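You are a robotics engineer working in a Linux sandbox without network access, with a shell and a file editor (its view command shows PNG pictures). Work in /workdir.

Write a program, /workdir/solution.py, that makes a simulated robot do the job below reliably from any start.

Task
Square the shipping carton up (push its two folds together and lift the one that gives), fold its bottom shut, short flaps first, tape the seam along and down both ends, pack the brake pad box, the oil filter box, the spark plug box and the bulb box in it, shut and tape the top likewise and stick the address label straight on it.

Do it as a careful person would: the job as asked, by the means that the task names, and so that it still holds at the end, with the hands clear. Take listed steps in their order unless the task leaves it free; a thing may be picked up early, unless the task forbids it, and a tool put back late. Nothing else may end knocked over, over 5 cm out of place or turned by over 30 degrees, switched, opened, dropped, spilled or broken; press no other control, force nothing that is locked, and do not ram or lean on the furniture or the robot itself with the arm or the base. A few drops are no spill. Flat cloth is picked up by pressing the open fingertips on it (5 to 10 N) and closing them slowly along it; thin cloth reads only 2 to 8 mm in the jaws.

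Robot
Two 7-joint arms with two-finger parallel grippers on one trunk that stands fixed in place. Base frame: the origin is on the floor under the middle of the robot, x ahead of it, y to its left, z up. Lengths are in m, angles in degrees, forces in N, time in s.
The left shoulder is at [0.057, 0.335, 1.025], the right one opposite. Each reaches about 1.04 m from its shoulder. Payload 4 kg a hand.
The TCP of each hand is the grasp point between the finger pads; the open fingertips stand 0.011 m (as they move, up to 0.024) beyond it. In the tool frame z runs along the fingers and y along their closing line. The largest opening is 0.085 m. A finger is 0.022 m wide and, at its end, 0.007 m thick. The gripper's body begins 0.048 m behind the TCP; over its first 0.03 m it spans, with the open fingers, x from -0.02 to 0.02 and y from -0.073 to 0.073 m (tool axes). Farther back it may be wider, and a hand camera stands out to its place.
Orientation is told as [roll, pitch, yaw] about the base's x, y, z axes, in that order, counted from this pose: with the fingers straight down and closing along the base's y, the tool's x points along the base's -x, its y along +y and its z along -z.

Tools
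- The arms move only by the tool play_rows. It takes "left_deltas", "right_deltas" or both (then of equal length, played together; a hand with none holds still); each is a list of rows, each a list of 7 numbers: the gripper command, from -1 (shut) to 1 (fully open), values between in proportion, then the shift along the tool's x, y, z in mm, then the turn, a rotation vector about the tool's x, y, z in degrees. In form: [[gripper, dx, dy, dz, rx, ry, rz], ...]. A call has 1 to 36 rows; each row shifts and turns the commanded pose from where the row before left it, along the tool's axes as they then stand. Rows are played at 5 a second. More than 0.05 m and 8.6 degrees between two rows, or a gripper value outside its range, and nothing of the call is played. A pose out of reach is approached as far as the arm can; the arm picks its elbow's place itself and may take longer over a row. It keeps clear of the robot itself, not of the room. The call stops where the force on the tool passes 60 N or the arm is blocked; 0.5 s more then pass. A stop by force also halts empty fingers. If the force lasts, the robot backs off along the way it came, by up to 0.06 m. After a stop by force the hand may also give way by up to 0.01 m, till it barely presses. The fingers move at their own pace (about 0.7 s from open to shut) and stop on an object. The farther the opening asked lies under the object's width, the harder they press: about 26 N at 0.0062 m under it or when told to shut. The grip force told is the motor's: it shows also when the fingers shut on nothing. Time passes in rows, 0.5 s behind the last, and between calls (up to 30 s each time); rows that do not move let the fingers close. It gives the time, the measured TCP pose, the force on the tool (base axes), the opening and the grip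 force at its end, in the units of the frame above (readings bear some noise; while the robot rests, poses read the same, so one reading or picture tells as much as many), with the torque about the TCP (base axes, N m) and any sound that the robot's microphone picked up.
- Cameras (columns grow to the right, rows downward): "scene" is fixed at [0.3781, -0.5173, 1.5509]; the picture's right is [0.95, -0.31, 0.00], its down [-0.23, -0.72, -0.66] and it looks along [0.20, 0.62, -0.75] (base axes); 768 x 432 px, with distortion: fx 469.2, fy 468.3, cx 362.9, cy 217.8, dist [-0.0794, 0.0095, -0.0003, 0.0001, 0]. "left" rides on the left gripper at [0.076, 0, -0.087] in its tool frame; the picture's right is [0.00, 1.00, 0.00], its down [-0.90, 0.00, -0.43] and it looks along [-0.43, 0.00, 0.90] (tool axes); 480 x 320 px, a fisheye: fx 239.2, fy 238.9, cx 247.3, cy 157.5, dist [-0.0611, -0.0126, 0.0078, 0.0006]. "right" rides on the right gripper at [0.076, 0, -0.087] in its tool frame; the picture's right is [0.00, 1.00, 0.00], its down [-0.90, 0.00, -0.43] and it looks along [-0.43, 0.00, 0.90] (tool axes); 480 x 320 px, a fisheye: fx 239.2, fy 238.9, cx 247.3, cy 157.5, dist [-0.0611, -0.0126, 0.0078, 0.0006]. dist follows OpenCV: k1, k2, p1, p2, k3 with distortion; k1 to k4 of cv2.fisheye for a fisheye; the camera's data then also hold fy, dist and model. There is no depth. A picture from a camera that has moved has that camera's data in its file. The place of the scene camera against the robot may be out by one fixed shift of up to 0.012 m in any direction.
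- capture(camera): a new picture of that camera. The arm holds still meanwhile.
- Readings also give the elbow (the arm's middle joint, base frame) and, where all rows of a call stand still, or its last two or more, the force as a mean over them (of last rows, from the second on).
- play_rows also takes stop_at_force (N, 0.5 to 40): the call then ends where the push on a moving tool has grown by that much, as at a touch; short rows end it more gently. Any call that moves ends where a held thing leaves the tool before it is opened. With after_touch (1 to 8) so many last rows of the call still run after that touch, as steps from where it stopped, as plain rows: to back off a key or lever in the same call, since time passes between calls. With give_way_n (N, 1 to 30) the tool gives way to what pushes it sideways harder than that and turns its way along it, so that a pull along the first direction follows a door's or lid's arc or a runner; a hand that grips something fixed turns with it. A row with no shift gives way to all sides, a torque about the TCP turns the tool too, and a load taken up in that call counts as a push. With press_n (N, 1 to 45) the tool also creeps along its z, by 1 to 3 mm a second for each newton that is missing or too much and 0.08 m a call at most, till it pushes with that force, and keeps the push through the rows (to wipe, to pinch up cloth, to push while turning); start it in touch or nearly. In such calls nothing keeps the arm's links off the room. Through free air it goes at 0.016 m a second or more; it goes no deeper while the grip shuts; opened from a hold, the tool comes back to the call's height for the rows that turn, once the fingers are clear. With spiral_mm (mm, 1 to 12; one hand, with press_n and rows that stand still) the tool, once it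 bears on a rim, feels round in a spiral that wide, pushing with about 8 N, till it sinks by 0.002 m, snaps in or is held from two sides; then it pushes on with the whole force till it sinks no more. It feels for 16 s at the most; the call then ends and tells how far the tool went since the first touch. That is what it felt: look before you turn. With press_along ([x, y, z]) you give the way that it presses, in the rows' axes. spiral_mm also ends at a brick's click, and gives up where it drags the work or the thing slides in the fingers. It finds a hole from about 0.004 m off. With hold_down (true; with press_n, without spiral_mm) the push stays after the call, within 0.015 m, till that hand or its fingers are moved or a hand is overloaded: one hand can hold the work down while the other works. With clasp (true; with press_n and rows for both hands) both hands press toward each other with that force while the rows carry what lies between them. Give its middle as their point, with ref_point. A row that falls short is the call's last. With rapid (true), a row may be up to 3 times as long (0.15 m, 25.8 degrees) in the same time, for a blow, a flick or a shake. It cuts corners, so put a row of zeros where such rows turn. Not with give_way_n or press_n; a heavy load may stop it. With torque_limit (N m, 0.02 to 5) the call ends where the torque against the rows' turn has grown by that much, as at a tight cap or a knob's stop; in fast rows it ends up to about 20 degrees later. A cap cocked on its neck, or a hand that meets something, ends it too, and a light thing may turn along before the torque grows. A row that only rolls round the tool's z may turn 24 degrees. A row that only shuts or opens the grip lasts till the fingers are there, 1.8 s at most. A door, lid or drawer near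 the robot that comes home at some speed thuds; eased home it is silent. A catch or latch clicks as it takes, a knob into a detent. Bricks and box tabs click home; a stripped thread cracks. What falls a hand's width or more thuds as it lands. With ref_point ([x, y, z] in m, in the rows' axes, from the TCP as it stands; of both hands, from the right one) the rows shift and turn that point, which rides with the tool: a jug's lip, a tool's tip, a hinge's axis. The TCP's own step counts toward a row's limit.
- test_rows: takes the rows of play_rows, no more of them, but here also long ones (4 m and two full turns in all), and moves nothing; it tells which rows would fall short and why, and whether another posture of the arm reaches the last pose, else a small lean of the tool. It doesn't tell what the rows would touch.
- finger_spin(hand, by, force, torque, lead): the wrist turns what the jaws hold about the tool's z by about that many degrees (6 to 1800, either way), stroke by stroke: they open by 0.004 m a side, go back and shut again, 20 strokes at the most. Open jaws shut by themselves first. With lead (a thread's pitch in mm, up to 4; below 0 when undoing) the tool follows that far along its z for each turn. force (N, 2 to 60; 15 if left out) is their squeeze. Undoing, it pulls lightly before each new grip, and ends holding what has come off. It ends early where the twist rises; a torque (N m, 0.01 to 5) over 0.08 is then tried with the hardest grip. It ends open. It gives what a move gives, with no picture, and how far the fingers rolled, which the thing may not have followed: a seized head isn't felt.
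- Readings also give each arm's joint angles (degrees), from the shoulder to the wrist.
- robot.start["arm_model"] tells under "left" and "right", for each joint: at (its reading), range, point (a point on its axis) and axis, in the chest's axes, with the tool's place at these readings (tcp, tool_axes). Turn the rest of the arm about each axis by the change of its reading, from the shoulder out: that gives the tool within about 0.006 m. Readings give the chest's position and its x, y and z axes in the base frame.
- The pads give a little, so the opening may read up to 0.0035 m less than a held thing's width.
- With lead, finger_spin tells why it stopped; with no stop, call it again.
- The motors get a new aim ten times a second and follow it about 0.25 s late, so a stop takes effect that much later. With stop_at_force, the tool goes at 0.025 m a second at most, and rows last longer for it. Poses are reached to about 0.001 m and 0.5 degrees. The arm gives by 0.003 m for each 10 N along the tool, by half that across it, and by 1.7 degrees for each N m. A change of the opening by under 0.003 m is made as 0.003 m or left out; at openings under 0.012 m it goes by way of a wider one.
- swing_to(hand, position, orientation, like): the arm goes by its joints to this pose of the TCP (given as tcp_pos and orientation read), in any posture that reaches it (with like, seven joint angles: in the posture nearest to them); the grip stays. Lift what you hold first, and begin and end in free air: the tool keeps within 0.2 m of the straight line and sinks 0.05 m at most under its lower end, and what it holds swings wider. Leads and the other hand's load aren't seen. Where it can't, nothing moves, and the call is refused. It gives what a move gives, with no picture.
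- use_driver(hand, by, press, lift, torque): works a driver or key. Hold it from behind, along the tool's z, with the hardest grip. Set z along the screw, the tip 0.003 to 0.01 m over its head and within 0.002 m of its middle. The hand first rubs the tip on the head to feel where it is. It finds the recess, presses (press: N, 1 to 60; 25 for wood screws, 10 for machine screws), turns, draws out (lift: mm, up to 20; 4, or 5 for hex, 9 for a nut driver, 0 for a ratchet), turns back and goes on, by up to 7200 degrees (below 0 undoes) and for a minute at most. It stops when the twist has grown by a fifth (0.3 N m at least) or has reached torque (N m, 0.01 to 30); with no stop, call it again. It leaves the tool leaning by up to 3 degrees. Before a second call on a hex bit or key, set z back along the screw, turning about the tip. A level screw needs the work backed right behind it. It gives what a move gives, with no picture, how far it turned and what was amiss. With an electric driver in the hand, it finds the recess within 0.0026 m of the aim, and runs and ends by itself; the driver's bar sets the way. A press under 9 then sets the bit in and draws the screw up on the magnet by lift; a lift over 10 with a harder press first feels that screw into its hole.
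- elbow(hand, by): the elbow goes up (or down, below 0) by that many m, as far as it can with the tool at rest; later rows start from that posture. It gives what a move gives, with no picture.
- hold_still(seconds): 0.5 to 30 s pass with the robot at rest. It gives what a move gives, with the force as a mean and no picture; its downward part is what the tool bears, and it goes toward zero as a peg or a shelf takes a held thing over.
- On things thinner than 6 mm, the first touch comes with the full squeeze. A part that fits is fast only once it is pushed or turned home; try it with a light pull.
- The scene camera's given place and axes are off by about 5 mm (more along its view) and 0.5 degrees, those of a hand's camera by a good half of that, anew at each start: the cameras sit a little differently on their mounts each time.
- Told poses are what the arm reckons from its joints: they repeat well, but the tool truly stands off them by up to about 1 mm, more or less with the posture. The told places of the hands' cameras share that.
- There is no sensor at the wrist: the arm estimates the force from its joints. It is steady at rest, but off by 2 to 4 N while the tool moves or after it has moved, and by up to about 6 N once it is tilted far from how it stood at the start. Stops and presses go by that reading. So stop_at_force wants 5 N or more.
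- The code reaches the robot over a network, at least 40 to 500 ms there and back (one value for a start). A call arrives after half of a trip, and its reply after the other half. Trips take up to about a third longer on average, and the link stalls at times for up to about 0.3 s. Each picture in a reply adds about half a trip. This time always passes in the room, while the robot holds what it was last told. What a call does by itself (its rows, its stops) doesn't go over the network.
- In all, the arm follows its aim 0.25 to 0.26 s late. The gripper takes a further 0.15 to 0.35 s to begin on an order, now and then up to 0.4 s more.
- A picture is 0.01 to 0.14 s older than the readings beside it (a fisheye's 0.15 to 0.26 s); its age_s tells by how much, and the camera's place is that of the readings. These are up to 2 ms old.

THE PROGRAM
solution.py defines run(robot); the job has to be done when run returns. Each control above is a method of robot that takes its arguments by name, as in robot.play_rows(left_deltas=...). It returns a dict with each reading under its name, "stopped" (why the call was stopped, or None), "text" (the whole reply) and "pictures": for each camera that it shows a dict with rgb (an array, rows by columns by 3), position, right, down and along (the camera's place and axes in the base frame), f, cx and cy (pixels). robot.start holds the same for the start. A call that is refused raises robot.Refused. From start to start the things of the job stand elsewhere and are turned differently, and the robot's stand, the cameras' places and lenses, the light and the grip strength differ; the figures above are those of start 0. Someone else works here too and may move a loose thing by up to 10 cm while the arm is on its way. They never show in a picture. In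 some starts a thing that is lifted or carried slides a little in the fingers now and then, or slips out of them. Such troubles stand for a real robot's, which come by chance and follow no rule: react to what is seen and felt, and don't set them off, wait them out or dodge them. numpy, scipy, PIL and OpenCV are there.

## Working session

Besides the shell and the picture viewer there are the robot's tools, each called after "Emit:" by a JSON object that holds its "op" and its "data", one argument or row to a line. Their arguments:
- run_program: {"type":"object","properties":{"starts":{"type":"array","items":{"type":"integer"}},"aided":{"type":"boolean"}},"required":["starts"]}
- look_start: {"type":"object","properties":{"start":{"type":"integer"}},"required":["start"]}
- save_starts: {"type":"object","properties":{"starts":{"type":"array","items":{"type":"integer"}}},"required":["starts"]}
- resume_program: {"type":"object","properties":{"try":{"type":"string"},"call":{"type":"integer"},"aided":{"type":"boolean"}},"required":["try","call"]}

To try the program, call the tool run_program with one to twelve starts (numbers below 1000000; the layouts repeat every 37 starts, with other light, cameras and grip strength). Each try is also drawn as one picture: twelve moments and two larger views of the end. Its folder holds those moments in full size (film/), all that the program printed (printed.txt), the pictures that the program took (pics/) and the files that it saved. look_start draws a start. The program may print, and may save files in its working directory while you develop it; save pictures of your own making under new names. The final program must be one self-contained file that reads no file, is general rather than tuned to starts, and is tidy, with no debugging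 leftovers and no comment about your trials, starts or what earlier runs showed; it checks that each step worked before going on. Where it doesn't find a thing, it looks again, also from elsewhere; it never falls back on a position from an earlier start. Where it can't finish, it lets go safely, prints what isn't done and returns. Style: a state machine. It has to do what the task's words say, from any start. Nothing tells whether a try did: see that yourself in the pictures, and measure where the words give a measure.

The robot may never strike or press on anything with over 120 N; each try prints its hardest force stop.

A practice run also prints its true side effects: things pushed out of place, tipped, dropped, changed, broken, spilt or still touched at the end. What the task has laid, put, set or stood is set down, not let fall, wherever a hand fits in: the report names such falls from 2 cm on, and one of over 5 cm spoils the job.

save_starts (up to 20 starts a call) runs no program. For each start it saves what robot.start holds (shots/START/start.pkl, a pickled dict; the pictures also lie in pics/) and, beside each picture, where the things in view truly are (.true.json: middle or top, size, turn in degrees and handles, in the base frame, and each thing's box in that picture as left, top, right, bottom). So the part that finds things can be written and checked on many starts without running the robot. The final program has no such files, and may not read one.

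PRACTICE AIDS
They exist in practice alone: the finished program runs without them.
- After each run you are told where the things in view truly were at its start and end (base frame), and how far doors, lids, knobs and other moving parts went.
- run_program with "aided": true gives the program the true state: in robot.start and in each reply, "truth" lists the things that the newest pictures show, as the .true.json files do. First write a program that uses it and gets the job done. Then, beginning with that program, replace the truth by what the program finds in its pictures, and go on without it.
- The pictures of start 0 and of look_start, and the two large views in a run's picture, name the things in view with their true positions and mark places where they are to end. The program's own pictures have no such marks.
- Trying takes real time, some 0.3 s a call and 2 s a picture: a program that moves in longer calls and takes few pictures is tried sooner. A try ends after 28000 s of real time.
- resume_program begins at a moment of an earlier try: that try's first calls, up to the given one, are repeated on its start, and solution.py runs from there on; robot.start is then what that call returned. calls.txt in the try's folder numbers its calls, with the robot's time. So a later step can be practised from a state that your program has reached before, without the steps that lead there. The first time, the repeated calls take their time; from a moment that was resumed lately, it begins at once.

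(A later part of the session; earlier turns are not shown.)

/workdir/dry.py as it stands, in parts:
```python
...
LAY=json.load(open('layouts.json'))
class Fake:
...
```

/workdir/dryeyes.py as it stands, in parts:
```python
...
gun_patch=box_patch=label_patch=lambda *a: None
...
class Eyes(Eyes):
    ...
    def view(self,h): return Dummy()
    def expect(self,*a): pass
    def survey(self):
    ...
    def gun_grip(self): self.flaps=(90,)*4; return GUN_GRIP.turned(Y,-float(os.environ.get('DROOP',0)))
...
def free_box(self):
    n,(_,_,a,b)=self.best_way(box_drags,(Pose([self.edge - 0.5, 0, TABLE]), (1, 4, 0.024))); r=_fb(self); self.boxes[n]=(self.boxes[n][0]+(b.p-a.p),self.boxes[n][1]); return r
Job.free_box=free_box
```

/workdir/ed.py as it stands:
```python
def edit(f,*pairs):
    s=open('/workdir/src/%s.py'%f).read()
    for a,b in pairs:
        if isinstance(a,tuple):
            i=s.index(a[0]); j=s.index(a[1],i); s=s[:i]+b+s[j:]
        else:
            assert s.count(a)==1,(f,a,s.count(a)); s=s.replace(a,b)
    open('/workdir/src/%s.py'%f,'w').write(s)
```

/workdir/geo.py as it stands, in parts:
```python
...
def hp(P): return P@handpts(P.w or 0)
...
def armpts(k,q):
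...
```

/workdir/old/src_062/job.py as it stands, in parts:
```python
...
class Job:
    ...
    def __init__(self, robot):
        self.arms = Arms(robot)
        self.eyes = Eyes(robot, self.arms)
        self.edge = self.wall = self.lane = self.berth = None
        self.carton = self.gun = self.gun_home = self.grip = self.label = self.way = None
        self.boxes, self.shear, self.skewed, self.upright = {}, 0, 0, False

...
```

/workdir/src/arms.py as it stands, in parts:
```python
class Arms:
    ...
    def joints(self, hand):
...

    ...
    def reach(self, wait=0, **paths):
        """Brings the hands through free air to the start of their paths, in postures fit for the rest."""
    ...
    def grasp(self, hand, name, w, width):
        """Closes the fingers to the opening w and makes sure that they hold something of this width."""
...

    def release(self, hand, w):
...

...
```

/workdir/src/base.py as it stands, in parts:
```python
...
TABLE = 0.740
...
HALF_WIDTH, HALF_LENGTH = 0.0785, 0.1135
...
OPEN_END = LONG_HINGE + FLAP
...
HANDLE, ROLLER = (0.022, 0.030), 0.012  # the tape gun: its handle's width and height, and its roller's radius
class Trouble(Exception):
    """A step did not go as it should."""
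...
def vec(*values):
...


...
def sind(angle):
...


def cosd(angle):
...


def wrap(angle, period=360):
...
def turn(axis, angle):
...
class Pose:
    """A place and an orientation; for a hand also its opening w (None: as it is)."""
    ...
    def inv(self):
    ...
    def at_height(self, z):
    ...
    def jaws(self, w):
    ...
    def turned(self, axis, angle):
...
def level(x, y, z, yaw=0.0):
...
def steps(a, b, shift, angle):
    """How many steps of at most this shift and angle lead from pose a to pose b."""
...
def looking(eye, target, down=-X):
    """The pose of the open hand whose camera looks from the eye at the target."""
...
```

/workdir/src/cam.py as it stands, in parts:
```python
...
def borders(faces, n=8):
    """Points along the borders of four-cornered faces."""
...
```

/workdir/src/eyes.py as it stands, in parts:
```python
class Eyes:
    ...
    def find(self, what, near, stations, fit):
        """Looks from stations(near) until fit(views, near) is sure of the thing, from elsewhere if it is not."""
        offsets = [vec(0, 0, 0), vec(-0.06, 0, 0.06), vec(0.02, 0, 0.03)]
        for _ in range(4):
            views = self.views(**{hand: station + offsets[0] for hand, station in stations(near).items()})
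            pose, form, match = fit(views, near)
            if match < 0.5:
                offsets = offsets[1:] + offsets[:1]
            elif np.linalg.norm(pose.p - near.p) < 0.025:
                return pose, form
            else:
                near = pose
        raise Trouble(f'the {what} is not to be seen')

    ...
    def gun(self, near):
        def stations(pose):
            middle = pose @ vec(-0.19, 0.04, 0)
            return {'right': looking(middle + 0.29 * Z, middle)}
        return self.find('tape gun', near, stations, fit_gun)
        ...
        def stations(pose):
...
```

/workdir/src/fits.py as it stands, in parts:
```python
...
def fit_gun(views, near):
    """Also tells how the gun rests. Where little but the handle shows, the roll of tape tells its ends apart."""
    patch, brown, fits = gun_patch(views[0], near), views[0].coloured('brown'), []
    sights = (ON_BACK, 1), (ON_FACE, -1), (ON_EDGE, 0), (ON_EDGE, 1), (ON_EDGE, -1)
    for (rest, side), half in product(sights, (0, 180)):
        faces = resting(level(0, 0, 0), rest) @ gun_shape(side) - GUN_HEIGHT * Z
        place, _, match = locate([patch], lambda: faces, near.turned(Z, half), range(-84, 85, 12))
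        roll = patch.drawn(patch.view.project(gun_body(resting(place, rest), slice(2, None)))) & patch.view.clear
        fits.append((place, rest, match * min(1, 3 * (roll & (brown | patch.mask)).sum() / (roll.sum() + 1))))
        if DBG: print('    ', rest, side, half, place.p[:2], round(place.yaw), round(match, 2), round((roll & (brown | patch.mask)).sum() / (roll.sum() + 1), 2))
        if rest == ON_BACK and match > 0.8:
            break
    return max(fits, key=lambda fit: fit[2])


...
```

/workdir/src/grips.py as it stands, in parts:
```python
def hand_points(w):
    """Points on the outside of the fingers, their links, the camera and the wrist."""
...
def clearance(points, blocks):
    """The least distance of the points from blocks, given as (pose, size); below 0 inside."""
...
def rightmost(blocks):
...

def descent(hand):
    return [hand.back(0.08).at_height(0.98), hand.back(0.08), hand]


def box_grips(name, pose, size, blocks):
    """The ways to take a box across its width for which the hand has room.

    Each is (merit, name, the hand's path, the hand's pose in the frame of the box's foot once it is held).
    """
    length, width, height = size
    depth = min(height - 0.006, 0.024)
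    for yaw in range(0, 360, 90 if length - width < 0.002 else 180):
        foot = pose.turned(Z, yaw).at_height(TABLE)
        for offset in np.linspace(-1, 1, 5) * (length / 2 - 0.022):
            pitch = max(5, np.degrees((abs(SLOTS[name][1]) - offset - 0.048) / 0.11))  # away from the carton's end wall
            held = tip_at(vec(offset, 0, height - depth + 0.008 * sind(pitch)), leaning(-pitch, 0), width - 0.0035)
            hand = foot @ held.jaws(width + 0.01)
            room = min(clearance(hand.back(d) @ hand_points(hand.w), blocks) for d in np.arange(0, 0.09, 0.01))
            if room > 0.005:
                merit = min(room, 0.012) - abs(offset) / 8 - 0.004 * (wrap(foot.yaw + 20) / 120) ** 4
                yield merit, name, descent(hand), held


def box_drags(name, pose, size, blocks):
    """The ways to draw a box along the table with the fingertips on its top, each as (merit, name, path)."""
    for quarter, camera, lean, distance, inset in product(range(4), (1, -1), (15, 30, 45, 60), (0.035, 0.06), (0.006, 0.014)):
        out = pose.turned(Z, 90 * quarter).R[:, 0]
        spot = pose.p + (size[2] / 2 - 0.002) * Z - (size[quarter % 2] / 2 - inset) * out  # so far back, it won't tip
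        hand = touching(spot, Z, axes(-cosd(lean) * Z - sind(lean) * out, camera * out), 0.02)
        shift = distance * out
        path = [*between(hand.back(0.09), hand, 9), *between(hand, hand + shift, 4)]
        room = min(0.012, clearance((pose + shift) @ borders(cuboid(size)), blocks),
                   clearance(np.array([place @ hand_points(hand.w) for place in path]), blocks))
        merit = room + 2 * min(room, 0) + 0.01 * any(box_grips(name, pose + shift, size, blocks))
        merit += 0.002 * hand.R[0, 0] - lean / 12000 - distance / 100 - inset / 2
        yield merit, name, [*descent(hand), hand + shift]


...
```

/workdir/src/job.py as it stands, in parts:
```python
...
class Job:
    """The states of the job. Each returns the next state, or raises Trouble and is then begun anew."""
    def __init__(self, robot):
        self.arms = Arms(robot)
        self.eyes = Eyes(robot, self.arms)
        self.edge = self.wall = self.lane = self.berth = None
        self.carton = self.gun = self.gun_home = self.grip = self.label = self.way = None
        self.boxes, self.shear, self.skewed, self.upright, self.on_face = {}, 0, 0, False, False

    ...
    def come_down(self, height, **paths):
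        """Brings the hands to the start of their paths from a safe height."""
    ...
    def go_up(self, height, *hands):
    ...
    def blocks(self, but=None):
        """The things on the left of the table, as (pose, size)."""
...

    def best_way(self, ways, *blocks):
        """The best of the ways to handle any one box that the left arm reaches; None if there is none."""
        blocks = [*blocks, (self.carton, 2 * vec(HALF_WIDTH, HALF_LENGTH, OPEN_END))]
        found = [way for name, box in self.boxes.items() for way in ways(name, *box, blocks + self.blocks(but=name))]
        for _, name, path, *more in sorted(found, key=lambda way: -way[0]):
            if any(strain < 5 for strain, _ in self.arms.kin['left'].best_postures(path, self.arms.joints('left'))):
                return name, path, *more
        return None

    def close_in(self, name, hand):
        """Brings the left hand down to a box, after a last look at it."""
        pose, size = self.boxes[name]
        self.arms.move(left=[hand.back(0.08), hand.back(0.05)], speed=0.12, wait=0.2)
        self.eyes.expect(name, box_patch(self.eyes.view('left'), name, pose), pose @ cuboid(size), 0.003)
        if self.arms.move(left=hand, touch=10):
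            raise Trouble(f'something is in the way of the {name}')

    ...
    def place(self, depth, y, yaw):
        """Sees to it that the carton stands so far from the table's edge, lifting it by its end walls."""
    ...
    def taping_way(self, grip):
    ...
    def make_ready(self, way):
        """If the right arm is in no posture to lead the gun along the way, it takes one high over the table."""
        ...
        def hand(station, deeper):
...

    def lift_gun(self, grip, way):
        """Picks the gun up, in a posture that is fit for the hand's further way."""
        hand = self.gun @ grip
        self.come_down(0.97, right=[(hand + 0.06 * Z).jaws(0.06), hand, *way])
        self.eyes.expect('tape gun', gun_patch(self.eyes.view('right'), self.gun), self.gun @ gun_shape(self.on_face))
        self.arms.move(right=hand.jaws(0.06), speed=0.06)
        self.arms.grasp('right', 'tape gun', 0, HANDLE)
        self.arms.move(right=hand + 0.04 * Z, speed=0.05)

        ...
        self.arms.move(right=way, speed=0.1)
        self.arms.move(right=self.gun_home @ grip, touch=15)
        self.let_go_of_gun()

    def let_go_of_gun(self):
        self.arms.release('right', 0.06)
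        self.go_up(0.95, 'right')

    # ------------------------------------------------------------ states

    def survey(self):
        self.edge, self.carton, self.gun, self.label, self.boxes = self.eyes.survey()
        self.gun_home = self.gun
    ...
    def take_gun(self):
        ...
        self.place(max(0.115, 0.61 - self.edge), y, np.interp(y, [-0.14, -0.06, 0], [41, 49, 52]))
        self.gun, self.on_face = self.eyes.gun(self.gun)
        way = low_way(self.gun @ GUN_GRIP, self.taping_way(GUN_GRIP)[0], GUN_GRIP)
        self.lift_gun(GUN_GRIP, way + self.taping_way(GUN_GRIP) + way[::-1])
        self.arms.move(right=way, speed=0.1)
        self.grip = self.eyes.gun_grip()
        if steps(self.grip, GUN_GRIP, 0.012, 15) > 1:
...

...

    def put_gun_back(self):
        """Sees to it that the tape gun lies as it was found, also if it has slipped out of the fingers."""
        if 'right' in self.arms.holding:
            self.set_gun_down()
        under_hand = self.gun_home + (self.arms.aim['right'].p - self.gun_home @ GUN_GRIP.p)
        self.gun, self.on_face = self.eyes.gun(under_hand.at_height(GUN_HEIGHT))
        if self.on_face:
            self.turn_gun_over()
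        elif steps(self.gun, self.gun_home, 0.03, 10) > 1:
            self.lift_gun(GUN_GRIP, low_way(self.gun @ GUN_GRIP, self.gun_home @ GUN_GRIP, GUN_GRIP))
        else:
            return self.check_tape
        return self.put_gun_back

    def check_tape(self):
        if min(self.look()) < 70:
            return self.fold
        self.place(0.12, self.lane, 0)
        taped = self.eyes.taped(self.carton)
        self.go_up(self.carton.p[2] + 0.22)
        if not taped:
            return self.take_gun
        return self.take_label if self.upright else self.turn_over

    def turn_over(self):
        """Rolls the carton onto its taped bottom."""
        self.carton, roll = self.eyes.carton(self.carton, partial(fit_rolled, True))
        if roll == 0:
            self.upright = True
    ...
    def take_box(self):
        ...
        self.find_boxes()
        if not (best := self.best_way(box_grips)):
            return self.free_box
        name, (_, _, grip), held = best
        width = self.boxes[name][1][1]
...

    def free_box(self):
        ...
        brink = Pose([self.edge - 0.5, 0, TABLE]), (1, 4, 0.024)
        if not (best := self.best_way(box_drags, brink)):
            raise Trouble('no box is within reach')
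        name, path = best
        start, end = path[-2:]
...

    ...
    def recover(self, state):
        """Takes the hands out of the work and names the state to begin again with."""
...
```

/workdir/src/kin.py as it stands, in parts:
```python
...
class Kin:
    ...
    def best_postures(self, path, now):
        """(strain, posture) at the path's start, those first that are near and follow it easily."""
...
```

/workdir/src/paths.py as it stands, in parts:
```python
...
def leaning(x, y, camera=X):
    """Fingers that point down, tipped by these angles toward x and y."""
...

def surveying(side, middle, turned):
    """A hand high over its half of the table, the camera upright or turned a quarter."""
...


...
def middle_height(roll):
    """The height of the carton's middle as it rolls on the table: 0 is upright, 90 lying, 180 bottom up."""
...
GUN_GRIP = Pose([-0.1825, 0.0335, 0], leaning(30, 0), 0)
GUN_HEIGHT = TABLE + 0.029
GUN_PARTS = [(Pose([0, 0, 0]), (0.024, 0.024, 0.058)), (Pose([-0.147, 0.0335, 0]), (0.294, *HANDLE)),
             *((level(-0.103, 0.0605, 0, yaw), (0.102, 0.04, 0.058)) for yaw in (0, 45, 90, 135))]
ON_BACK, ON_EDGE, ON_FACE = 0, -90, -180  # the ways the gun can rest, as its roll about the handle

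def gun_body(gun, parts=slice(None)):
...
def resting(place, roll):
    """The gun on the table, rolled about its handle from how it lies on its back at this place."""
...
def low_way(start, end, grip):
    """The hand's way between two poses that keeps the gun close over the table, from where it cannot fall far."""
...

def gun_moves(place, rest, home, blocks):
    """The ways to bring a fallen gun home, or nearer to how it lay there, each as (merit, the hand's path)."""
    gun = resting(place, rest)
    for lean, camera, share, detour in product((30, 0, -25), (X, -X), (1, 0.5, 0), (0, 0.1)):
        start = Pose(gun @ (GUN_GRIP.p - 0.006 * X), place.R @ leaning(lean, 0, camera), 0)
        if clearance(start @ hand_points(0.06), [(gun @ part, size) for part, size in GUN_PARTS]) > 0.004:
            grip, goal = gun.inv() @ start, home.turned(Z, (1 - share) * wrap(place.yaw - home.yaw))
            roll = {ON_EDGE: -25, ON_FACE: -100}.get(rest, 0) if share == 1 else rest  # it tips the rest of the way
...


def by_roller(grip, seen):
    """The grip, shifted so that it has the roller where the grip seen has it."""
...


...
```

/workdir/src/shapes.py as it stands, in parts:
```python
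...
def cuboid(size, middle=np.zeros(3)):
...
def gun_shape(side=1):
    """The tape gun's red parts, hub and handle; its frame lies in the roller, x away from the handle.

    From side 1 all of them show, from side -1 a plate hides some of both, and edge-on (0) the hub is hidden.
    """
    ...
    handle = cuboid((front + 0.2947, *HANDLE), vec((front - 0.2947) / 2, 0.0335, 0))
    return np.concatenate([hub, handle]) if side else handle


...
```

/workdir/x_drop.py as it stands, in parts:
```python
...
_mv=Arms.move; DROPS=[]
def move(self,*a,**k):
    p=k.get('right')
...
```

View /workdir/v/a.png

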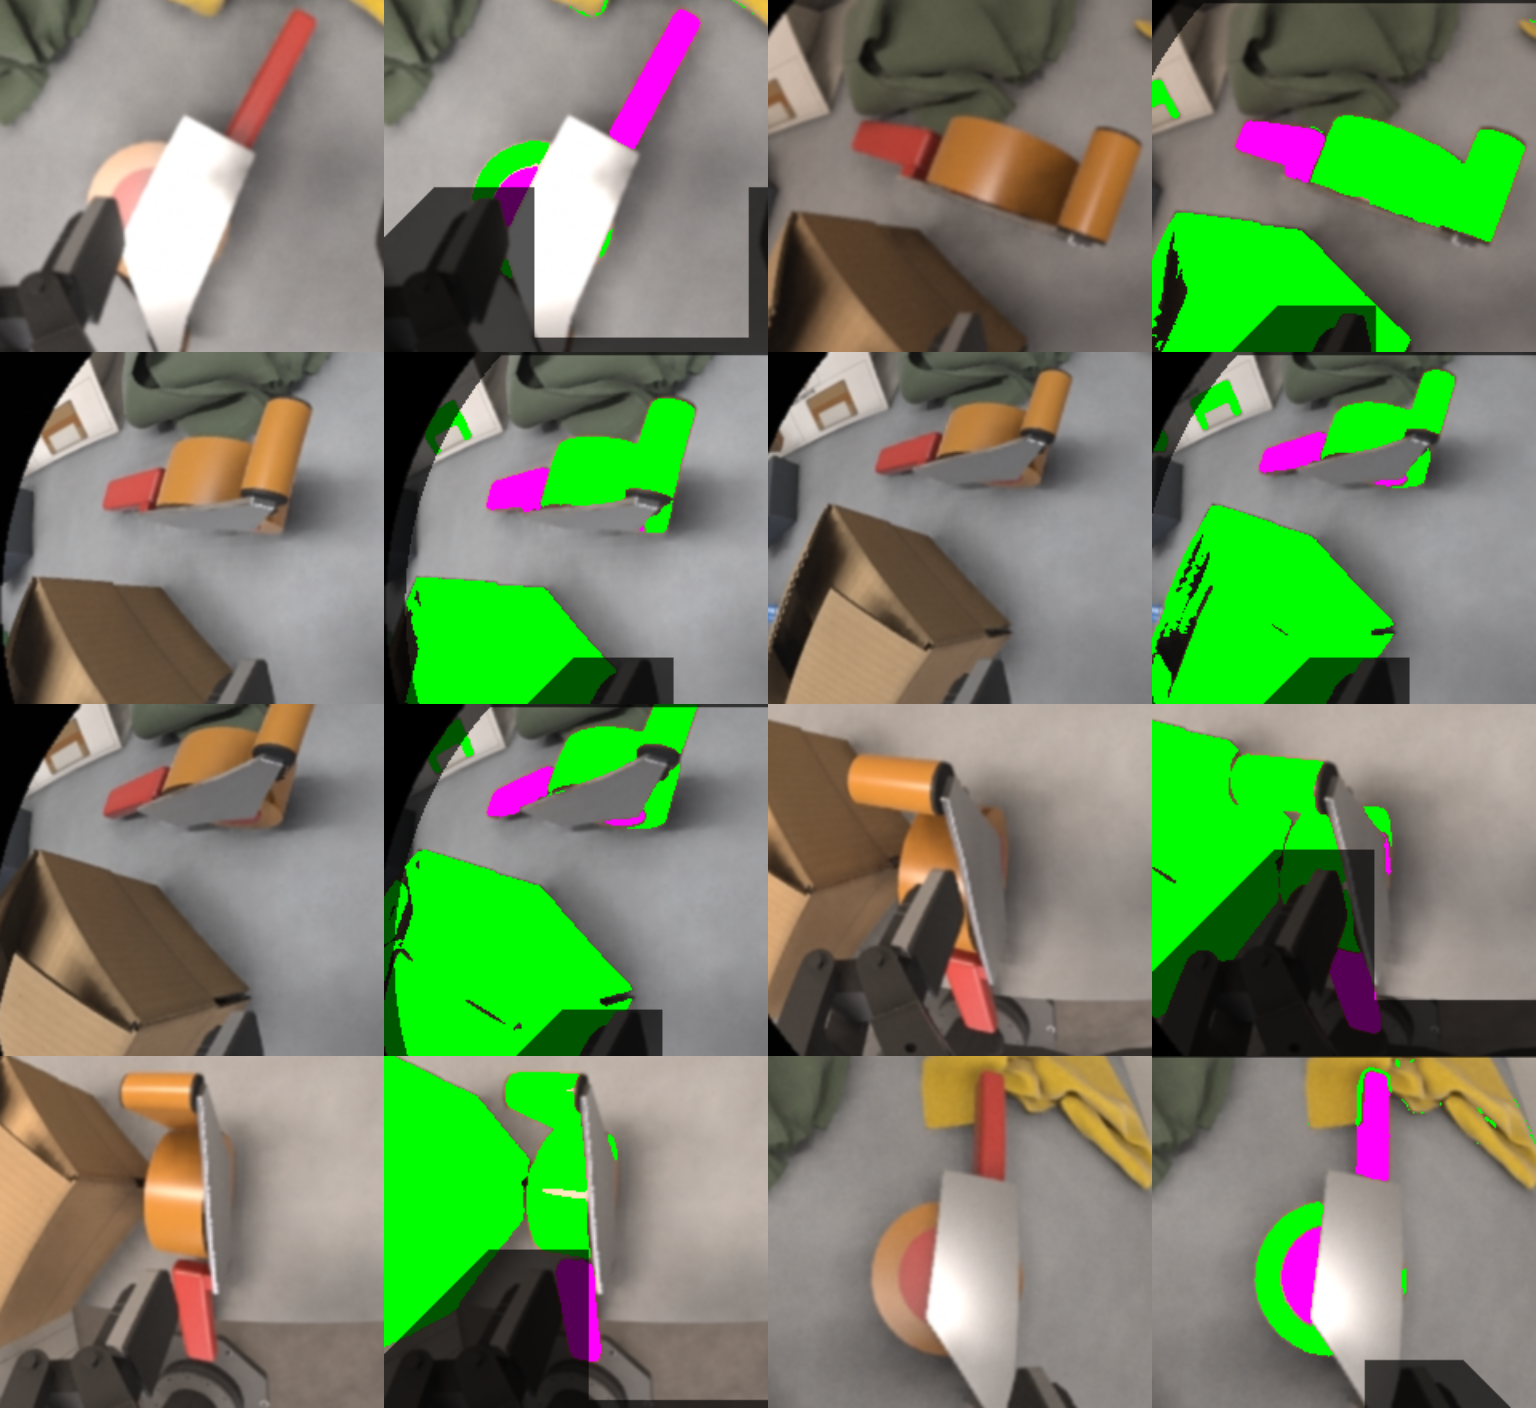

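```bash
cd /workdir && cat > e1.py <<'E'
from ed import *
edit('paths',('''(0.294, *HANDLE)),
''','''(0.294, *HANDLE)),
             (Pose([-0.135, 0.036, -0.027]), (0.094, 0.05, 0.004)),
'''),
('''    for lean, camera, share, detour in product((30, 0, -25), (X, -X), (1, 0.5, 0), (0, 0.1)):
        start = Pose(gun @ (GUN_GRIP.p - 0.006 * X), place.R @ leaning(lean, 0, camera), 0)
        if clearance(start @ hand_points(0.06), [(gun @ part, size) for part, size in GUN_PARTS]) > 0.004:
''','''    parts = [(gun @ part, size) for part, size in GUN_PARTS]
    for lean, camera in product((30, 0, -25), (X, -X)):
        hands = (Pose(gun @ (GUN_GRIP.p - back * X), place.R @ leaning(lean, 0, camera), 0)
                 for back in np.arange(0, 0.045, 0.005))
        start = next((hand for hand in hands if clearance(hand @ hand_points(0.05), parts) > 0.005), None)
        for share, detour in product((1, 0.5, 0), (0, 0.1)) if start else ():
'''))
edit('shapes',('''    return np.concatenate([hub, handle]) if side else handle
''','''    neck = cuboid((0.02, HANDLE[0], 0.012), vec(-0.1727, 0.0335, -0.021))
    return np.concatenate([hub if side else neck, handle])
'''),("and edge-on (0) the hub is hidden.","and edge-on (0) only the handle shows."))
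edit('fits',('slice(2, None)','slice(3, None)'),('min(1, 3 *','min(1, 4 *'))
edit('eyes',(("        offsets = [vec(0, 0, 0)","        raise Trouble(f'the {what} is not to be"),'''        offsets = [vec(0, 0, 0), vec(0.015, 0, 0.03), vec(-0.06, 0, 0.06)]
        for _ in range(6):
            views = self.views(**{hand: station + offsets[0] for hand, station in stations(near).items()})
            pose, form, match = fit(views, near)
            if match < 0.5:
                offsets = offsets[1:] + offsets[:1]
            elif np.linalg.norm(pose.p - near.p) < 0.025:
                return pose, form
            near = pose
'''),("looking(middle + 0.29 * Z, middle)","looking(middle + 0.29 * Z, middle - 0.02 * (1 - cosd(pose.yaw)) * X)"))
E
python3 e1.py; python3 t18.py
```

```text
1 83 0 0.89 yaw -18 / -18 tilt 0 handle err [-1. -1.  0.] 0.1s
1 96 -180 0.67 yaw 152 / 152 tilt 175 handle err [-0. -1.  4.] 1.2s
1 98 -180 0.61 yaw 151 / 152 tilt 174 handle err [0. 1. 4.] 1.2s
9 119 -90 0.63 yaw -108 / -110 tilt 90 handle err [2. 4. 1.] 1.3s
9 121 -90 0.48 yaw -107 / -110 tilt 90 handle err [5. 3. 1.] 1.2s
9 123 -90 0.69 yaw -108 / -110 tilt 90 handle err [1. 2. 1.] 1.2s
13 108 -90 0.41 yaw -96 / -99 tilt 90 handle err [ 7. 14.  1.] 1.1s
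13 110 0 0.0 yaw 0 / -99 tilt 90 handle err [-209. -276.   -3.] 0.4s
13 118 -90 0.04 yaw -98 / -99 tilt 90 handle err [-1. -1.  1.] 1.2s
17 185 -180 0.66 yaw 171 / 173 tilt 180 handle err [-3. -2. -4.] 1.2s
17 187 -180 0.65 yaw 172 / 173 tilt 180 handle err [-3. -2. -4.] 1.2s
32 106 -180 0.01 yaw 24 / -6 tilt 90 handle err [-101.  -24.    9.] 0.5s
32 108 0 0.43 yaw -94 / -6 tilt 90 handle err [-25. 135.  13.] 1.3s
36 105 0 0.92 yaw 154 / 153 tilt 0 handle err [ 0. -1.  0.] 0.3s
```

```bash
cd /workdir && cat > e1.py <<'E'
from ed import *
edit('shapes',('''    neck = cuboid((0.02, HANDLE[0], 0.012), vec(-0.1727, 0.0335, -0.021))
    return np.concatenate([hub if side else neck, handle])
''','''    return np.concatenate([hub, handle]) if side else handle
'''))
edit('eyes',("middle - 0.02 * (1 - cosd(pose.yaw)) * X","middle - 0.025 * X"),("vec(-0.19, 0.04, 0)","GUN_GRIP.p"))
edit('paths',(('def gun_moves','def by_roller'),'''def gun_grips(place, rest):
    """Grips from above on the handle of a fallen gun, each as near to its weight as the hand has room for."""
    gun = resting(place, rest)
    for lean, camera in product((30, 0, -25), (X, -X)):
        for back in np.arange(0, 0.045, 0.005):
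            grip = Pose(GUN_GRIP.p - back * X, gun.R.T @ place.R @ leaning(lean, 0, camera), 0)
            if clearance(grip @ hand_points(0.05), GUN_PARTS) > 0.005:
                yield grip
                break


def gun_moves(place, rest, home, blocks):
    """The ways to bring a fallen gun home, or nearer to how it lay there, each as (merit, the hand's path)."""
    for grip, share, detour in product(gun_grips(place, rest), (1, 0.5, 0), (0, 0.1)):
        goal = home.turned(Z, (1 - share) * wrap(place.yaw - home.yaw))
        roll = {ON_EDGE: -25, ON_FACE: -100}.get(rest, 0) if share == 1 else rest  # it tips the last bit by itself
        start, end = resting(place, rest) @ grip, resting(goal + (home.R - goal.R) @ grip.p, roll) @ grip
        way = [hand + -detour * sind(22.5 * i) * Y for i, hand in enumerate(low_way(start, end, grip))]
        room = [clearance(start @ hand_points(0.06), blocks)] * 3
        room += [clearance(borders(gun_body(hand @ grip.inv())), blocks) for hand in way]
        yield share + 10 * np.minimum(room, 0.02).sum() - detour / 2 + 5 * grip.p[0], [start, *way, end]


'''))
edit('job',("self.upright, self.on_face = {}, 0, 0, False, False","self.upright = {}, 0, 0, False"),
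(("    def best_way","    def close_in"),'''    def carton_block(self):
        return self.carton, 2 * vec(HALF_WIDTH, HALF_LENGTH, OPEN_END)

    def box_ways(self, ways, *blocks):
        """The ways of one kind to handle any of the boxes."""
        return [way for name, box in self.boxes.items()
                for way in ways(name, *box, [*blocks, self.carton_block(), *self.blocks(but=name)])]

'''),
(("    def lift_gun","    # ------------------------------------------------------------ states"),'''    def carry_gun(self, rest, hand, way, further):
        """Takes the gun with the hand so placed and carries it along the way, in a posture fit to go further."""
        self.come_down(1.0, right=[(hand + 0.06 * Z).jaws(0.06), hand, *way, *further])
        self.eyes.expect('tape gun', gun_patch(self.eyes.view('right'), self.gun),
                         resting(self.gun, rest) @ gun_shape(round(cosd(rest))), 0.01 if rest else 0.005)
        self.arms.move(right=hand.jaws(0.06), speed=0.06)
        self.arms.grasp('right', 'tape gun', 0, HANDLE[rest == ON_EDGE])
        self.grip = resting(self.gun, rest).inv() @ hand
        self.arms.move(right=way[0], speed=0.05)
        self.arms.move(right=way, speed=0.1)

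    def lay_gun_down(self, hand):
        self.arms.move(right=hand, touch=15)
        self.arms.release('right', 0.06)
        self.arms.move(right=self.arms.aim['right'].back(0.05), speed=0.06)
        self.go_up(1.0, 'right')

'''),
('''        self.gun, self.on_face = self.eyes.gun(self.gun)
''','''        self.gun, rest = self.eyes.gun(self.gun)
        if rest != ON_BACK:
            return self.check_gun
'''),
('''        self.lift_gun(GUN_GRIP, way + self.taping_way(GUN_GRIP) + way[::-1])
        self.arms.move(right=way, speed=0.1)
''','''        self.carry_gun(rest, self.gun @ GUN_GRIP, way, self.taping_way(GUN_GRIP) + way[::-1])
'''),
(("    def put_gun_back","    def check_tape"),'''    def put_gun_back(self):
        """Lays the tape gun down where it was found."""
        if 'right' in self.arms.holding:
            with suppress(Trouble):
                self.grip = self.eyes.gun_grip()
            way = low_way(self.arms.aim['right'], self.gun_home @ self.grip, self.grip)
            self.make_ready(way)
            self.arms.move(right=way, speed=0.1)
            self.lay_gun_down(self.gun_home @ self.grip)
        return self.check_gun

    def check_gun(self):
        """Sees to it that the tape gun lies as it was found, also if it has slipped out of the fingers."""
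        arms = self.arms
        if 'right' in arms.holding:
            self.lay_gun_down(arms.aim['right'].at_height(GUN_HEIGHT))
        under_hand = self.gun_home + (arms.aim['right'].p - self.gun_home @ GUN_GRIP.p)
        self.gun, rest = self.eyes.gun(under_hand.at_height(GUN_HEIGHT))
        if rest == ON_BACK and steps(self.gun, self.gun_home, 0.03, 10) == 1:
            return self.check_tape
        if not (best := arms.best_way('right', gun_moves(self.gun, rest, self.gun_home, [self.carton_block()]))):
            raise Trouble('the tape gun is out of reach')
        start, *way, end = best[0]
        self.carry_gun(rest, start, way, [end])
        self.lay_gun_down(end)
        return self.check_gun

'''),
("self.best_way(box_grips)","arms.best_way('left', self.box_ways(box_grips))"),("name, (_, _, grip), held = best","(_, _, grip), name, held = best"),
("self.best_way(box_drags, brink)","self.arms.best_way('left', self.box_ways(box_drags, brink))"),("name, path = best","path, name = best"))
edit('grips',("(merit, name, the hand's path, the hand's","(merit, the hand's path, name, the hand's"),("merit, name, descent(hand), held","merit, descent(hand), name, held"),("(merit, name, path)","(merit, path, name)"),("yield merit, name, [*descent(hand), hand + shift]","yield merit, [*descent(hand), hand + shift], name"))
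edit('arms',("    def move(self",'''    def best_way(self, hand, ways):
        """Of ways, each (merit, path, ...), the best one that the arm can follow with ease; None if there is none."""
        for _, path, *more in sorted(ways, key=lambda way: -way[0]):
            if any(strain < 5 for strain, _ in self.kin[hand].best_postures(path, self.joints(hand))):
                return path, *more
        return None

    def move(self'''))
E
python3 e1.py; sed -i "s/n,(_,_,a,b)=self.best_way(box_drags,(Pose(\[self.edge - 0.5, 0, TABLE\]), (1, 4, 0.024)))/(_,_,a,b),n=self.arms.best_way('left',self.box_ways(box_drags,(Pose([self.edge - 0.5, 0, TABLE]), (1, 4, 0.024))))/" dryeyes.py
cat > t19.py <<'E'
# Monte-Carlo of gun recovery
import sys; A=sys.argv[1:]; sys.argv=['x']
exec(open('dry.py').read().split("if __name__")[0])
rng=np.random.default_rng(int(A[0]))
def find(self,what,near,stations,fit):
    self.views(**stations(near)); self.views(**stations(W[0])); return W[0],W[1]
Eyes.find=find
_l=Job.lay_gun_down
def lay(self,hand):
    _l(self,hand); g=hand@self.grip.inv(); roll=np.degrees(np.arctan2(g.R[2,1],g.R[2,2])); rest=min((0,-90,-180),key=lambda r:abs(wrap(r-roll)))
    p=level(0,0,GUN_HEIGHT,g.yaw); W[:]=(p+(g@GUN_GRIP.p-p@GUN_GRIP.p)).at_height(GUN_HEIGHT),rest; H.append('b%.0f>%d/%d'%(-1000*(self.grip.p[0]+0.1825),g.yaw,rest))
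Job.lay_gun_down=lay
for i in range(int(A[1])):
    n=int(rng.integers(37)); N=str(n); L=LAY[N]; r=Fake(n); r.swings=[]; job=r.job=Job(r); job.survey()
    y=np.clip(-0.06,job.lane-0.035,max(job.lane,rightmost(job.blocks())-0.21)); job.carton=C=level(job.edge+max(0.115,0.61-job.edge),y,middle_height(180),np.interp(y,[-0.14,-0.06,0],[41,49,52]))
    while 1:
        rest=int(rng.choice([0,-90,-180])); p=level(0,0,0,rng.uniform(-180,180)); mid=C@vec(0,-0.22,0)+rng.normal(0,0.06,3); p=(p+(mid-p@vec(-0.12,0.04,0))).at_height(GUN_HEIGHT)
        if clearance(borders(gun_body(resting(p,rest))),[job.carton_block()])>0 and mid[0]>job.edge+0.05: break
    W=[p,rest]; H=[]; job.arms.reach(right=job.taping_way(GUN_GRIP)); job.recover(job.take_gun); r.log=[]; t0=time.time(); err=''
    try:
        for k in range(7):
            if job.check_gun()!=job.check_gun: break
        else: err='LOOP'
    except Trouble as e:
        import traceback; err='FAIL %s %s'%([(f.name,f.lineno) for f in traceback.extract_tb(e.__traceback__)][1:4],e)
    hc=min([clearance(np.vstack([hp(P['right'])[::7],armpts(r.k['right'],q['right'])-0.045*Z]),[(C,(0.157,0.227,0.2))]) for t,q,P,*_ in r.log],default=0)
    ht=min([np.vstack([hp(P['right'])[::7],armpts(r.k['right'],q['right'])-0.045*Z])[:,2].min()-TABLE for t,q,P,*_ in r.log],default=0)
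    print(n,(p@GUN_GRIP.p)[:2].round(2),round(p.yaw),rest,H,'carton %.3f table %.3f'%(hc,ht),'%.0fs'%(time.time()-t0),err,flush=True)
E
nproc; for s in 1 2 3; do timeout 500 python3 t19.py $s 14 > d$s.txt 2>&1 & done; wait; cat d1.txt d2.txt d3.txt
```

```text
2
17 [ 0.86 -0.23] 162 -90 [] carton 0.020 table 0.197 2s FAIL [('check_gun', 325)] the tape gun is out of reach
32 [ 0.88 -0.26] 118 -90 [] carton 0.020 table 0.197 2s FAIL [('check_gun', 325)] the tape gun is out of reach
32 [ 0.71 -0.27] 14 -180 ['b-0>8/-90', 'b15>8/-90', 'b15>8/-90', 'b15>8/-90', 'b15>8/-90', 'b15>8/-90', 'b15>8/-90'] carton -0.010 table 0.001 30s LOOP
4 [ 0.79 -0.23] -132 -90 [] carton 0.020 table 0.197 1s FAIL [('check_gun', 325)] the tape gun is out of reach
0 [ 0.84 -0.08] -79 -180 [] carton 0.007 table 0.197 2s FAIL [('check_gun', 325)] the tape gun is out of reach
3 [ 0.69 -0.21] 15 -180 ['b-0>-22/-90', 'b15>-22/0'] carton -0.020 table 0.004 1s 
10 [ 0.72 -0.25] 4 -90 ['b15>0/-90', 'b20>-3/0'] carton 0.008 table 0.017 5s 
18 [ 0.76 -0.13] -81 0 [] carton -0.023 table 0.197 2s FAIL [('check_gun', 327), ('carry_gun', 142), ('come_down', 22)] the work is out of the right arm's reach
17 [ 0.75 -0.13] 32 -180 ['b-0>13/-90', 'b20>13/0'] carton -0.041 table 0.001 5s 
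15 [ 0.74 -0.34] 48 -90 ['b20>2/0'] carton 0.020 table 0.017 2s 
3 [ 0.67 -0.32] 16 -90 ['b15>-22/0'] carton 0.016 table 0.015 1s 
5 [ 0.84 -0.18] -154 0 ['b10>0/0'] carton 0.020 table 0.003 1s 
28 [ 0.72 -0.4 ] 122 0 ['b15>-13/0'] carton 0.020 table 0.005 2s 
21 [ 0.65 -0.28] 0 -180 ['b0>-17/-90', 'b15>-17/0'] carton 0.005 table 0.001 1s 
30 [ 0.72 -0.32] -73 0 [] carton 0.020 table 0.197 1s FAIL [('check_gun', 327), ('carry_gun', 142), ('come_down', 22)] the work is out of the right arm's reach
30 [ 0.83 -0.16] -112 -180 [] carton 0.015 table 0.197 3s FAIL [('check_gun', 327), ('carry_gun', 142), ('come_down', 22)] the work is out of the right arm's reach
11 [ 0.79 -0.2 ] -126 -90 [] carton 0.020 table 0.197 1s FAIL [('check_gun', 325)] the tape gun is out of reach
8 [ 0.73 -0.19] 4 0 ['b15>-5/0'] carton -0.007 table 0.005 1s 
12 [ 0.62 -0.3 ] -10 -180 ['b-0>-4/-90', 'b20>-4/0'] carton 0.008 table 0.001 2s 
34 [ 0.94 -0.28] 141 0 [] carton 0.020 table 0.197 0s FAIL [('check_gun', 321), ('gun', 71), ('find', 6)] the work is out of the right arm's reach
16 [ 0.9  -0.28] -166 -180 [] carton 0.020 table 0.197 3s FAIL [('check_gun', 327), ('carry_gun', 142), ('come_down', 22)] the work is out of the right arm's reach
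11 [ 0.78 -0.03] -41 -180 [] carton -0.015 table 0.197 1s FAIL [('check_gun', 327), ('carry_gun', 142), ('come_down', 22)] the work is out of the right arm's reach
29 [ 0.83 -0.17] -109 -90 [] carton 0.020 table 0.197 2s FAIL [('check_gun', 325)] the tape gun is out of reach
3 [ 0.75 -0.35] 120 0 [] carton 0.020 table 0.003 1s FAIL [('check_gun', 328), ('lay', 10), ('lay_gun_down', 155)] the right arm cannot follow its path
22 [ 0.8  -0.21] 1 -90 ['b20>13/0'] carton 0.003 table 0.017 1s 
32 [ 0.67 -0.3 ] 2 -90 ['b20>5/-90', 'b15>6/-90', 'b15>7/-90', 'b15>8/-90', 'b15>8/-90', 'b15>8/-90', 'b15>8/-90'] carton 0.006 table 0.018 34s LOOP
36 [ 0.82 -0.23] -165 -90 [] carton 0.020 table 0.197 1s FAIL [('check_gun', 325)] the tape gun is out of reach
3 [ 0.8  -0.23] -19 -90 ['b20>-22/0'] carton -0.011 table 0.017 2s 
30 [ 0.79 -0.2 ] -95 0 [] carton 0.016 table 0.197 2s FAIL [('check_gun', 327), ('carry_gun', 142), ('come_down', 22)] the work is out of the right arm's reach
12 [ 0.7  -0.25] -8 -90 ['b15>-5/-90', 'b20>-4/0'] carton 0.007 table 0.017 5s 
16 [ 0.7  -0.27] 6 -90 ['b15>-20/0'] carton 0.010 table 0.015 1s 
27 [ 0.87 -0.26] 170 -180 ['b-0>-99/-180', 'b-0>-10/-90', 'b20>-10/0'] carton 0.020 table 0.001 5s 
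0 [ 0.7  -0.21] -10 -90 ['b15>-6/-90', 'b20>-3/0'] carton -0.015 table 0.017 5s 
21 [ 0.78 -0.42] 47 -90 [] carton 0.020 table 0.197 1s FAIL [('check_gun', 327), ('carry_gun', 142), ('come_down', 22)] the work is out of the right arm's reach
24 [ 0.83 -0.22] 119 0 [] carton 0.020 table 0.197 2s FAIL [('check_gun', 325)] the tape gun is out of reach
33 [ 0.79 -0.15] 93 -90 [] carton 0.013 table 0.197 2s FAIL [('check_gun', 325)] the tape gun is out of reach
24 [ 0.7  -0.26] -7 -90 ['b15>-18/0'] carton 0.010 table 0.015 1s 
23 [ 0.71 -0.28] 152 0 ['b15>25/0'] carton 0.020 table 0.005 1s 
32 [ 0.71 -0.41] 45 -180 ['b-0>8/-90', 'b15>8/-90', 'b15>8/-90', 'b15>8/-90', 'b15>8/-90', 'b15>8/-90', 'b15>8/-90'] carton 0.020 table 0.001 30s LOOP
12 [ 0.93 -0.25] -161 -180 [] carton 0.020 table 0.197 0s FAIL [('check_gun', 321), ('gun', 71), ('find', 6)] the work is out of the right arm's reach
26 [ 0.71 -0.33] 74 -180 ['b-0>0/-90', 'b20>0/0'] carton 0.020 table 0.001 2s 
5 [ 0.73 -0.25] 61 -90 ['b20>0/0'] carton 0.004 table 0.017 1s 
```

```bash
cd /workdir && cat > e1.py <<'E'
from ed import *
edit('eyes',("looking(middle + 0.29 * Z, middle - 0.025 * X)","looking(np.minimum(middle, [0.8, 1, 1]) + 0.33 * Z, middle - 0.025 * X)"))
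edit('grips',(('def descent','def box_grips'),''))
edit('paths',('def surveying','''def descent(hand):
    return [hand.back(0.08).at_height(0.98), hand.back(0.08), hand]


def surveying'''),
(('def gun_grips','def by_roller'),'''def gun_grips(place, rest):
    """Grips on the handle of a fallen gun, as near to its weight as the hand has room for, each as (merit, grip)."""
    gun = resting(place, rest)
    for lean, aslant, camera in product((45, 30, 0, -25, -45), (0, 28, -28), (X, -X)):
        for back in np.arange(0, 0.055, 0.005):
            hand = Pose(gun @ (GUN_GRIP.p - back * X), place.R @ turn(X, aslant) @ leaning(lean, 0, camera), 0)
            grip = gun.inv() @ (hand + max(0, TABLE + 0.003 - (hand @ hand_points(0.06))[:, 2].min()) * Z)
            if clearance(grip @ hand_points(0.05), GUN_PARTS) > 0.001:
                yield -5 * back - abs(aslant) / 40, grip
                break


def gun_moves(place, rest, home, blocks):
    """The ways to bring a fallen gun home, or nearer to how it lay there, each as (merit, the hand's path)."""
    for (merit, grip), share, detour in product(gun_grips(place, rest), (1, 0.5, 0), (0, 0.1)):
        goal = home.turned(Z, (1 - share) * wrap(place.yaw - home.yaw))
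        roll = {ON_EDGE: -25, ON_FACE: -100}.get(rest, 0) if share == 1 else rest  # it tips the last bit by itself
        start, end = resting(place, rest) @ grip, resting(goal + (home.R - goal.R) @ grip.p, roll) @ grip
        way = [hand + -detour * sind(22.5 * i) * Y for i, hand in enumerate(low_way(start, end, grip))]
        room = [clearance(hand @ hand_points(0.06), blocks) for hand in descent(start)]
        room += [clearance(borders(gun_body(hand @ grip.inv())), blocks) for hand in way]
        yield merit + share + 10 * np.minimum(room, 0.02).sum() - detour / 2, [*descent(start), *way, end]


'''))
edit('job',(("        self.come_down(1.0, right=[(hand","        self.eyes.expect('tape gun'"),'''        self.arms.reach(right=[*descent(hand.jaws(0.06)), *way, *further])
        self.arms.move(right=hand.back(0.08).jaws(0.06), speed=0.12, wait=0.2)
'''),("start, *way, end = best[0]","_, _, start, *way, end = best[0]"))
E
python3 e1.py;  for s in 1 2 3; do timeout 560 python3 t19.py $s 14 > d$s.txt 2>&1 & done; wait; cat d1.txt d2.txt d3.txt
```

```text
17 [ 0.86 -0.23] 162 -90 ['b44>162/-90', 'b5>162/-90', 'b5>162/-90', 'b5>162/-90', 'b5>162/-90', 'b5>162/-90', 'b5>162/-90'] carton 0.019 table 0.004 53s LOOP
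32 [ 0.88 -0.26] 118 -90 ['b25>63/-90', 'b20>8/0'] carton 0.044 table 0.009 13s 
32 [ 0.71 -0.27] 14 -180 ['b-0>8/-90', 'b20>8/0'] carton -0.006 table 0.003 7s 
4 [ 0.79 -0.23] -132 -90 [] carton 0.044 table 0.009 5s FAIL [('check_gun', 329), ('lay', 10), ('lay_gun_down', 155)] the right arm cannot follow its path
0 [ 0.84 -0.08] -79 -180 ['b-1>-41/-180', 'b0>-3/-90', 'b15>-3/0'] carton -0.012 table 0.003 14s 
3 [ 0.69 -0.21] 15 -180 ['b-0>-22/-90', 'b5>-22/0'] carton -0.012 table 0.004 5s 
10 [ 0.72 -0.25] 4 -90 ['b20>-3/0'] carton -0.007 table 0.014 3s 
18 [ 0.76 -0.13] -81 0 [] carton -0.019 table 0.004 3s FAIL [('check_gun', 329), ('lay', 10), ('lay_gun_down', 155)] the right arm cannot follow its path
17 [ 0.75 -0.13] 32 -180 ['b-1>13/-90', 'b15>13/0'] carton -0.025 table -0.056 5s 
15 [ 0.74 -0.34] 48 -90 ['b15>2/0'] carton 0.045 table 0.017 3s 
3 [ 0.67 -0.32] 16 -90 ['b5>-22/0'] carton 0.039 table 0.015 1s 
5 [ 0.84 -0.18] -154 0 [] carton 0.026 table 0.003 2s FAIL [('check_gun', 329), ('lay', 10), ('lay_gun_down', 156)] the right arm cannot follow its path
28 [ 0.72 -0.4 ] 122 0 ['b0>-13/0'] carton 0.045 table 0.005 1s 
21 [ 0.65 -0.28] 0 -180 ['b0>-17/-90', 'b5>-17/0'] carton 0.021 table 0.003 3s 
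30 [ 0.72 -0.32] -73 0 ['b-0>-2/0'] carton 0.044 table 0.005 3s 
30 [ 0.83 -0.16] -112 -180 ['b-1>-57/-180', 'b-0>-2/-90', 'b15>-2/0'] carton -0.021 table 0.003 18s 
11 [ 0.79 -0.2 ] -126 -90 ['b45>-57/-90', 'b15>11/0'] carton 0.042 table 0.009 10s 
8 [ 0.73 -0.19] 4 0 ['b15>-5/0'] carton 0.012 table 0.003 3s 
12 [ 0.62 -0.3 ] -10 -180 ['b-0>-4/-90', 'b15>-4/0'] carton 0.023 table 0.001 10s 
34 [ 0.94 -0.28] 141 0 ['b5>6/0'] carton 0.017 table 0.003 4s 
16 [ 0.9  -0.28] -166 -180 ['b0>-93/-180', 'b-0>-20/-90', 'b5>-20/0'] carton 0.044 table 0.001 9s 
11 [ 0.78 -0.03] -41 -180 ['b-0>11/-90', 'b15>11/0'] carton -0.064 table 0.003 7s 
29 [ 0.83 -0.17] -109 -90 ['b44>-41/-90'] carton -0.023 table 0.004 17s FAIL [('check_gun', 329), ('lay', 10), ('lay_gun_down', 155)] the right arm cannot follow its path
3 [ 0.75 -0.35] 120 0 [] carton 0.018 table 0.003 3s FAIL [('check_gun', 329), ('lay', 10), ('lay_gun_down', 156)] the right arm cannot follow its path
22 [ 0.8  -0.21] 1 -90 ['b15>13/0'] carton -0.009 table 0.017 2s 
32 [ 0.67 -0.3 ] 2 -90 ['b20>8/0'] carton -0.002 table 0.014 4s 
36 [ 0.82 -0.23] -165 -90 ['b45>110/-90', 'b5>68/-90', 'b20>26/0'] carton 0.039 table 0.009 11s 
3 [ 0.8  -0.23] -19 -90 ['b15>-22/0'] carton -0.011 table 0.017 2s 
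30 [ 0.79 -0.2 ] -95 0 [] carton 0.034 table 0.004 3s FAIL [('check_gun', 329), ('lay', 10), ('lay_gun_down', 156)] the right arm cannot follow its path
12 [ 0.7  -0.25] -8 -90 ['b5>-5/-90', 'b15>-4/0'] carton 0.020 table 0.017 10s 
16 [ 0.7  -0.27] 6 -90 ['b5>-20/0'] carton 0.022 table 0.015 2s 
27 [ 0.87 -0.26] 170 -180 ['b-0>-99/-180', 'b-0>-10/-90', 'b15>-10/0'] carton 0.044 table 0.001 12s 
0 [ 0.7  -0.21] -10 -90 ['b5>-6/-90', 'b15>-3/0'] carton -0.025 table 0.017 13s 
21 [ 0.78 -0.42] 47 -90 ['b15>-17/0'] carton 0.045 table 0.017 3s 
24 [ 0.83 -0.22] 119 0 ['b15>-18/0'] carton 0.042 table 0.003 4s 
33 [ 0.79 -0.15] 93 -90 ['b20>8/0'] carton 0.031 table 0.009 3s 
24 [ 0.7  -0.26] -7 -90 ['b5>-18/0'] carton 0.023 table 0.015 2s 
23 [ 0.71 -0.28] 152 0 ['b-0>25/0'] carton 0.032 table 0.005 2s 
32 [ 0.71 -0.41] 45 -180 ['b-0>8/-90', 'b20>8/0'] carton 0.044 table 0.003 8s 
12 [ 0.93 -0.25] -161 -180 ['b-1>-82/-180', 'b-0>-4/-90', 'b15>-4/0'] carton 0.043 table 0.004 16s 
26 [ 0.71 -0.33] 74 -180 ['b-0>0/-90', 'b15>0/0'] carton 0.044 table 0.003 7s 
5 [ 0.73 -0.25] 61 -90 ['b15>0/0'] carton 0.023 table 0.017 5s 
```

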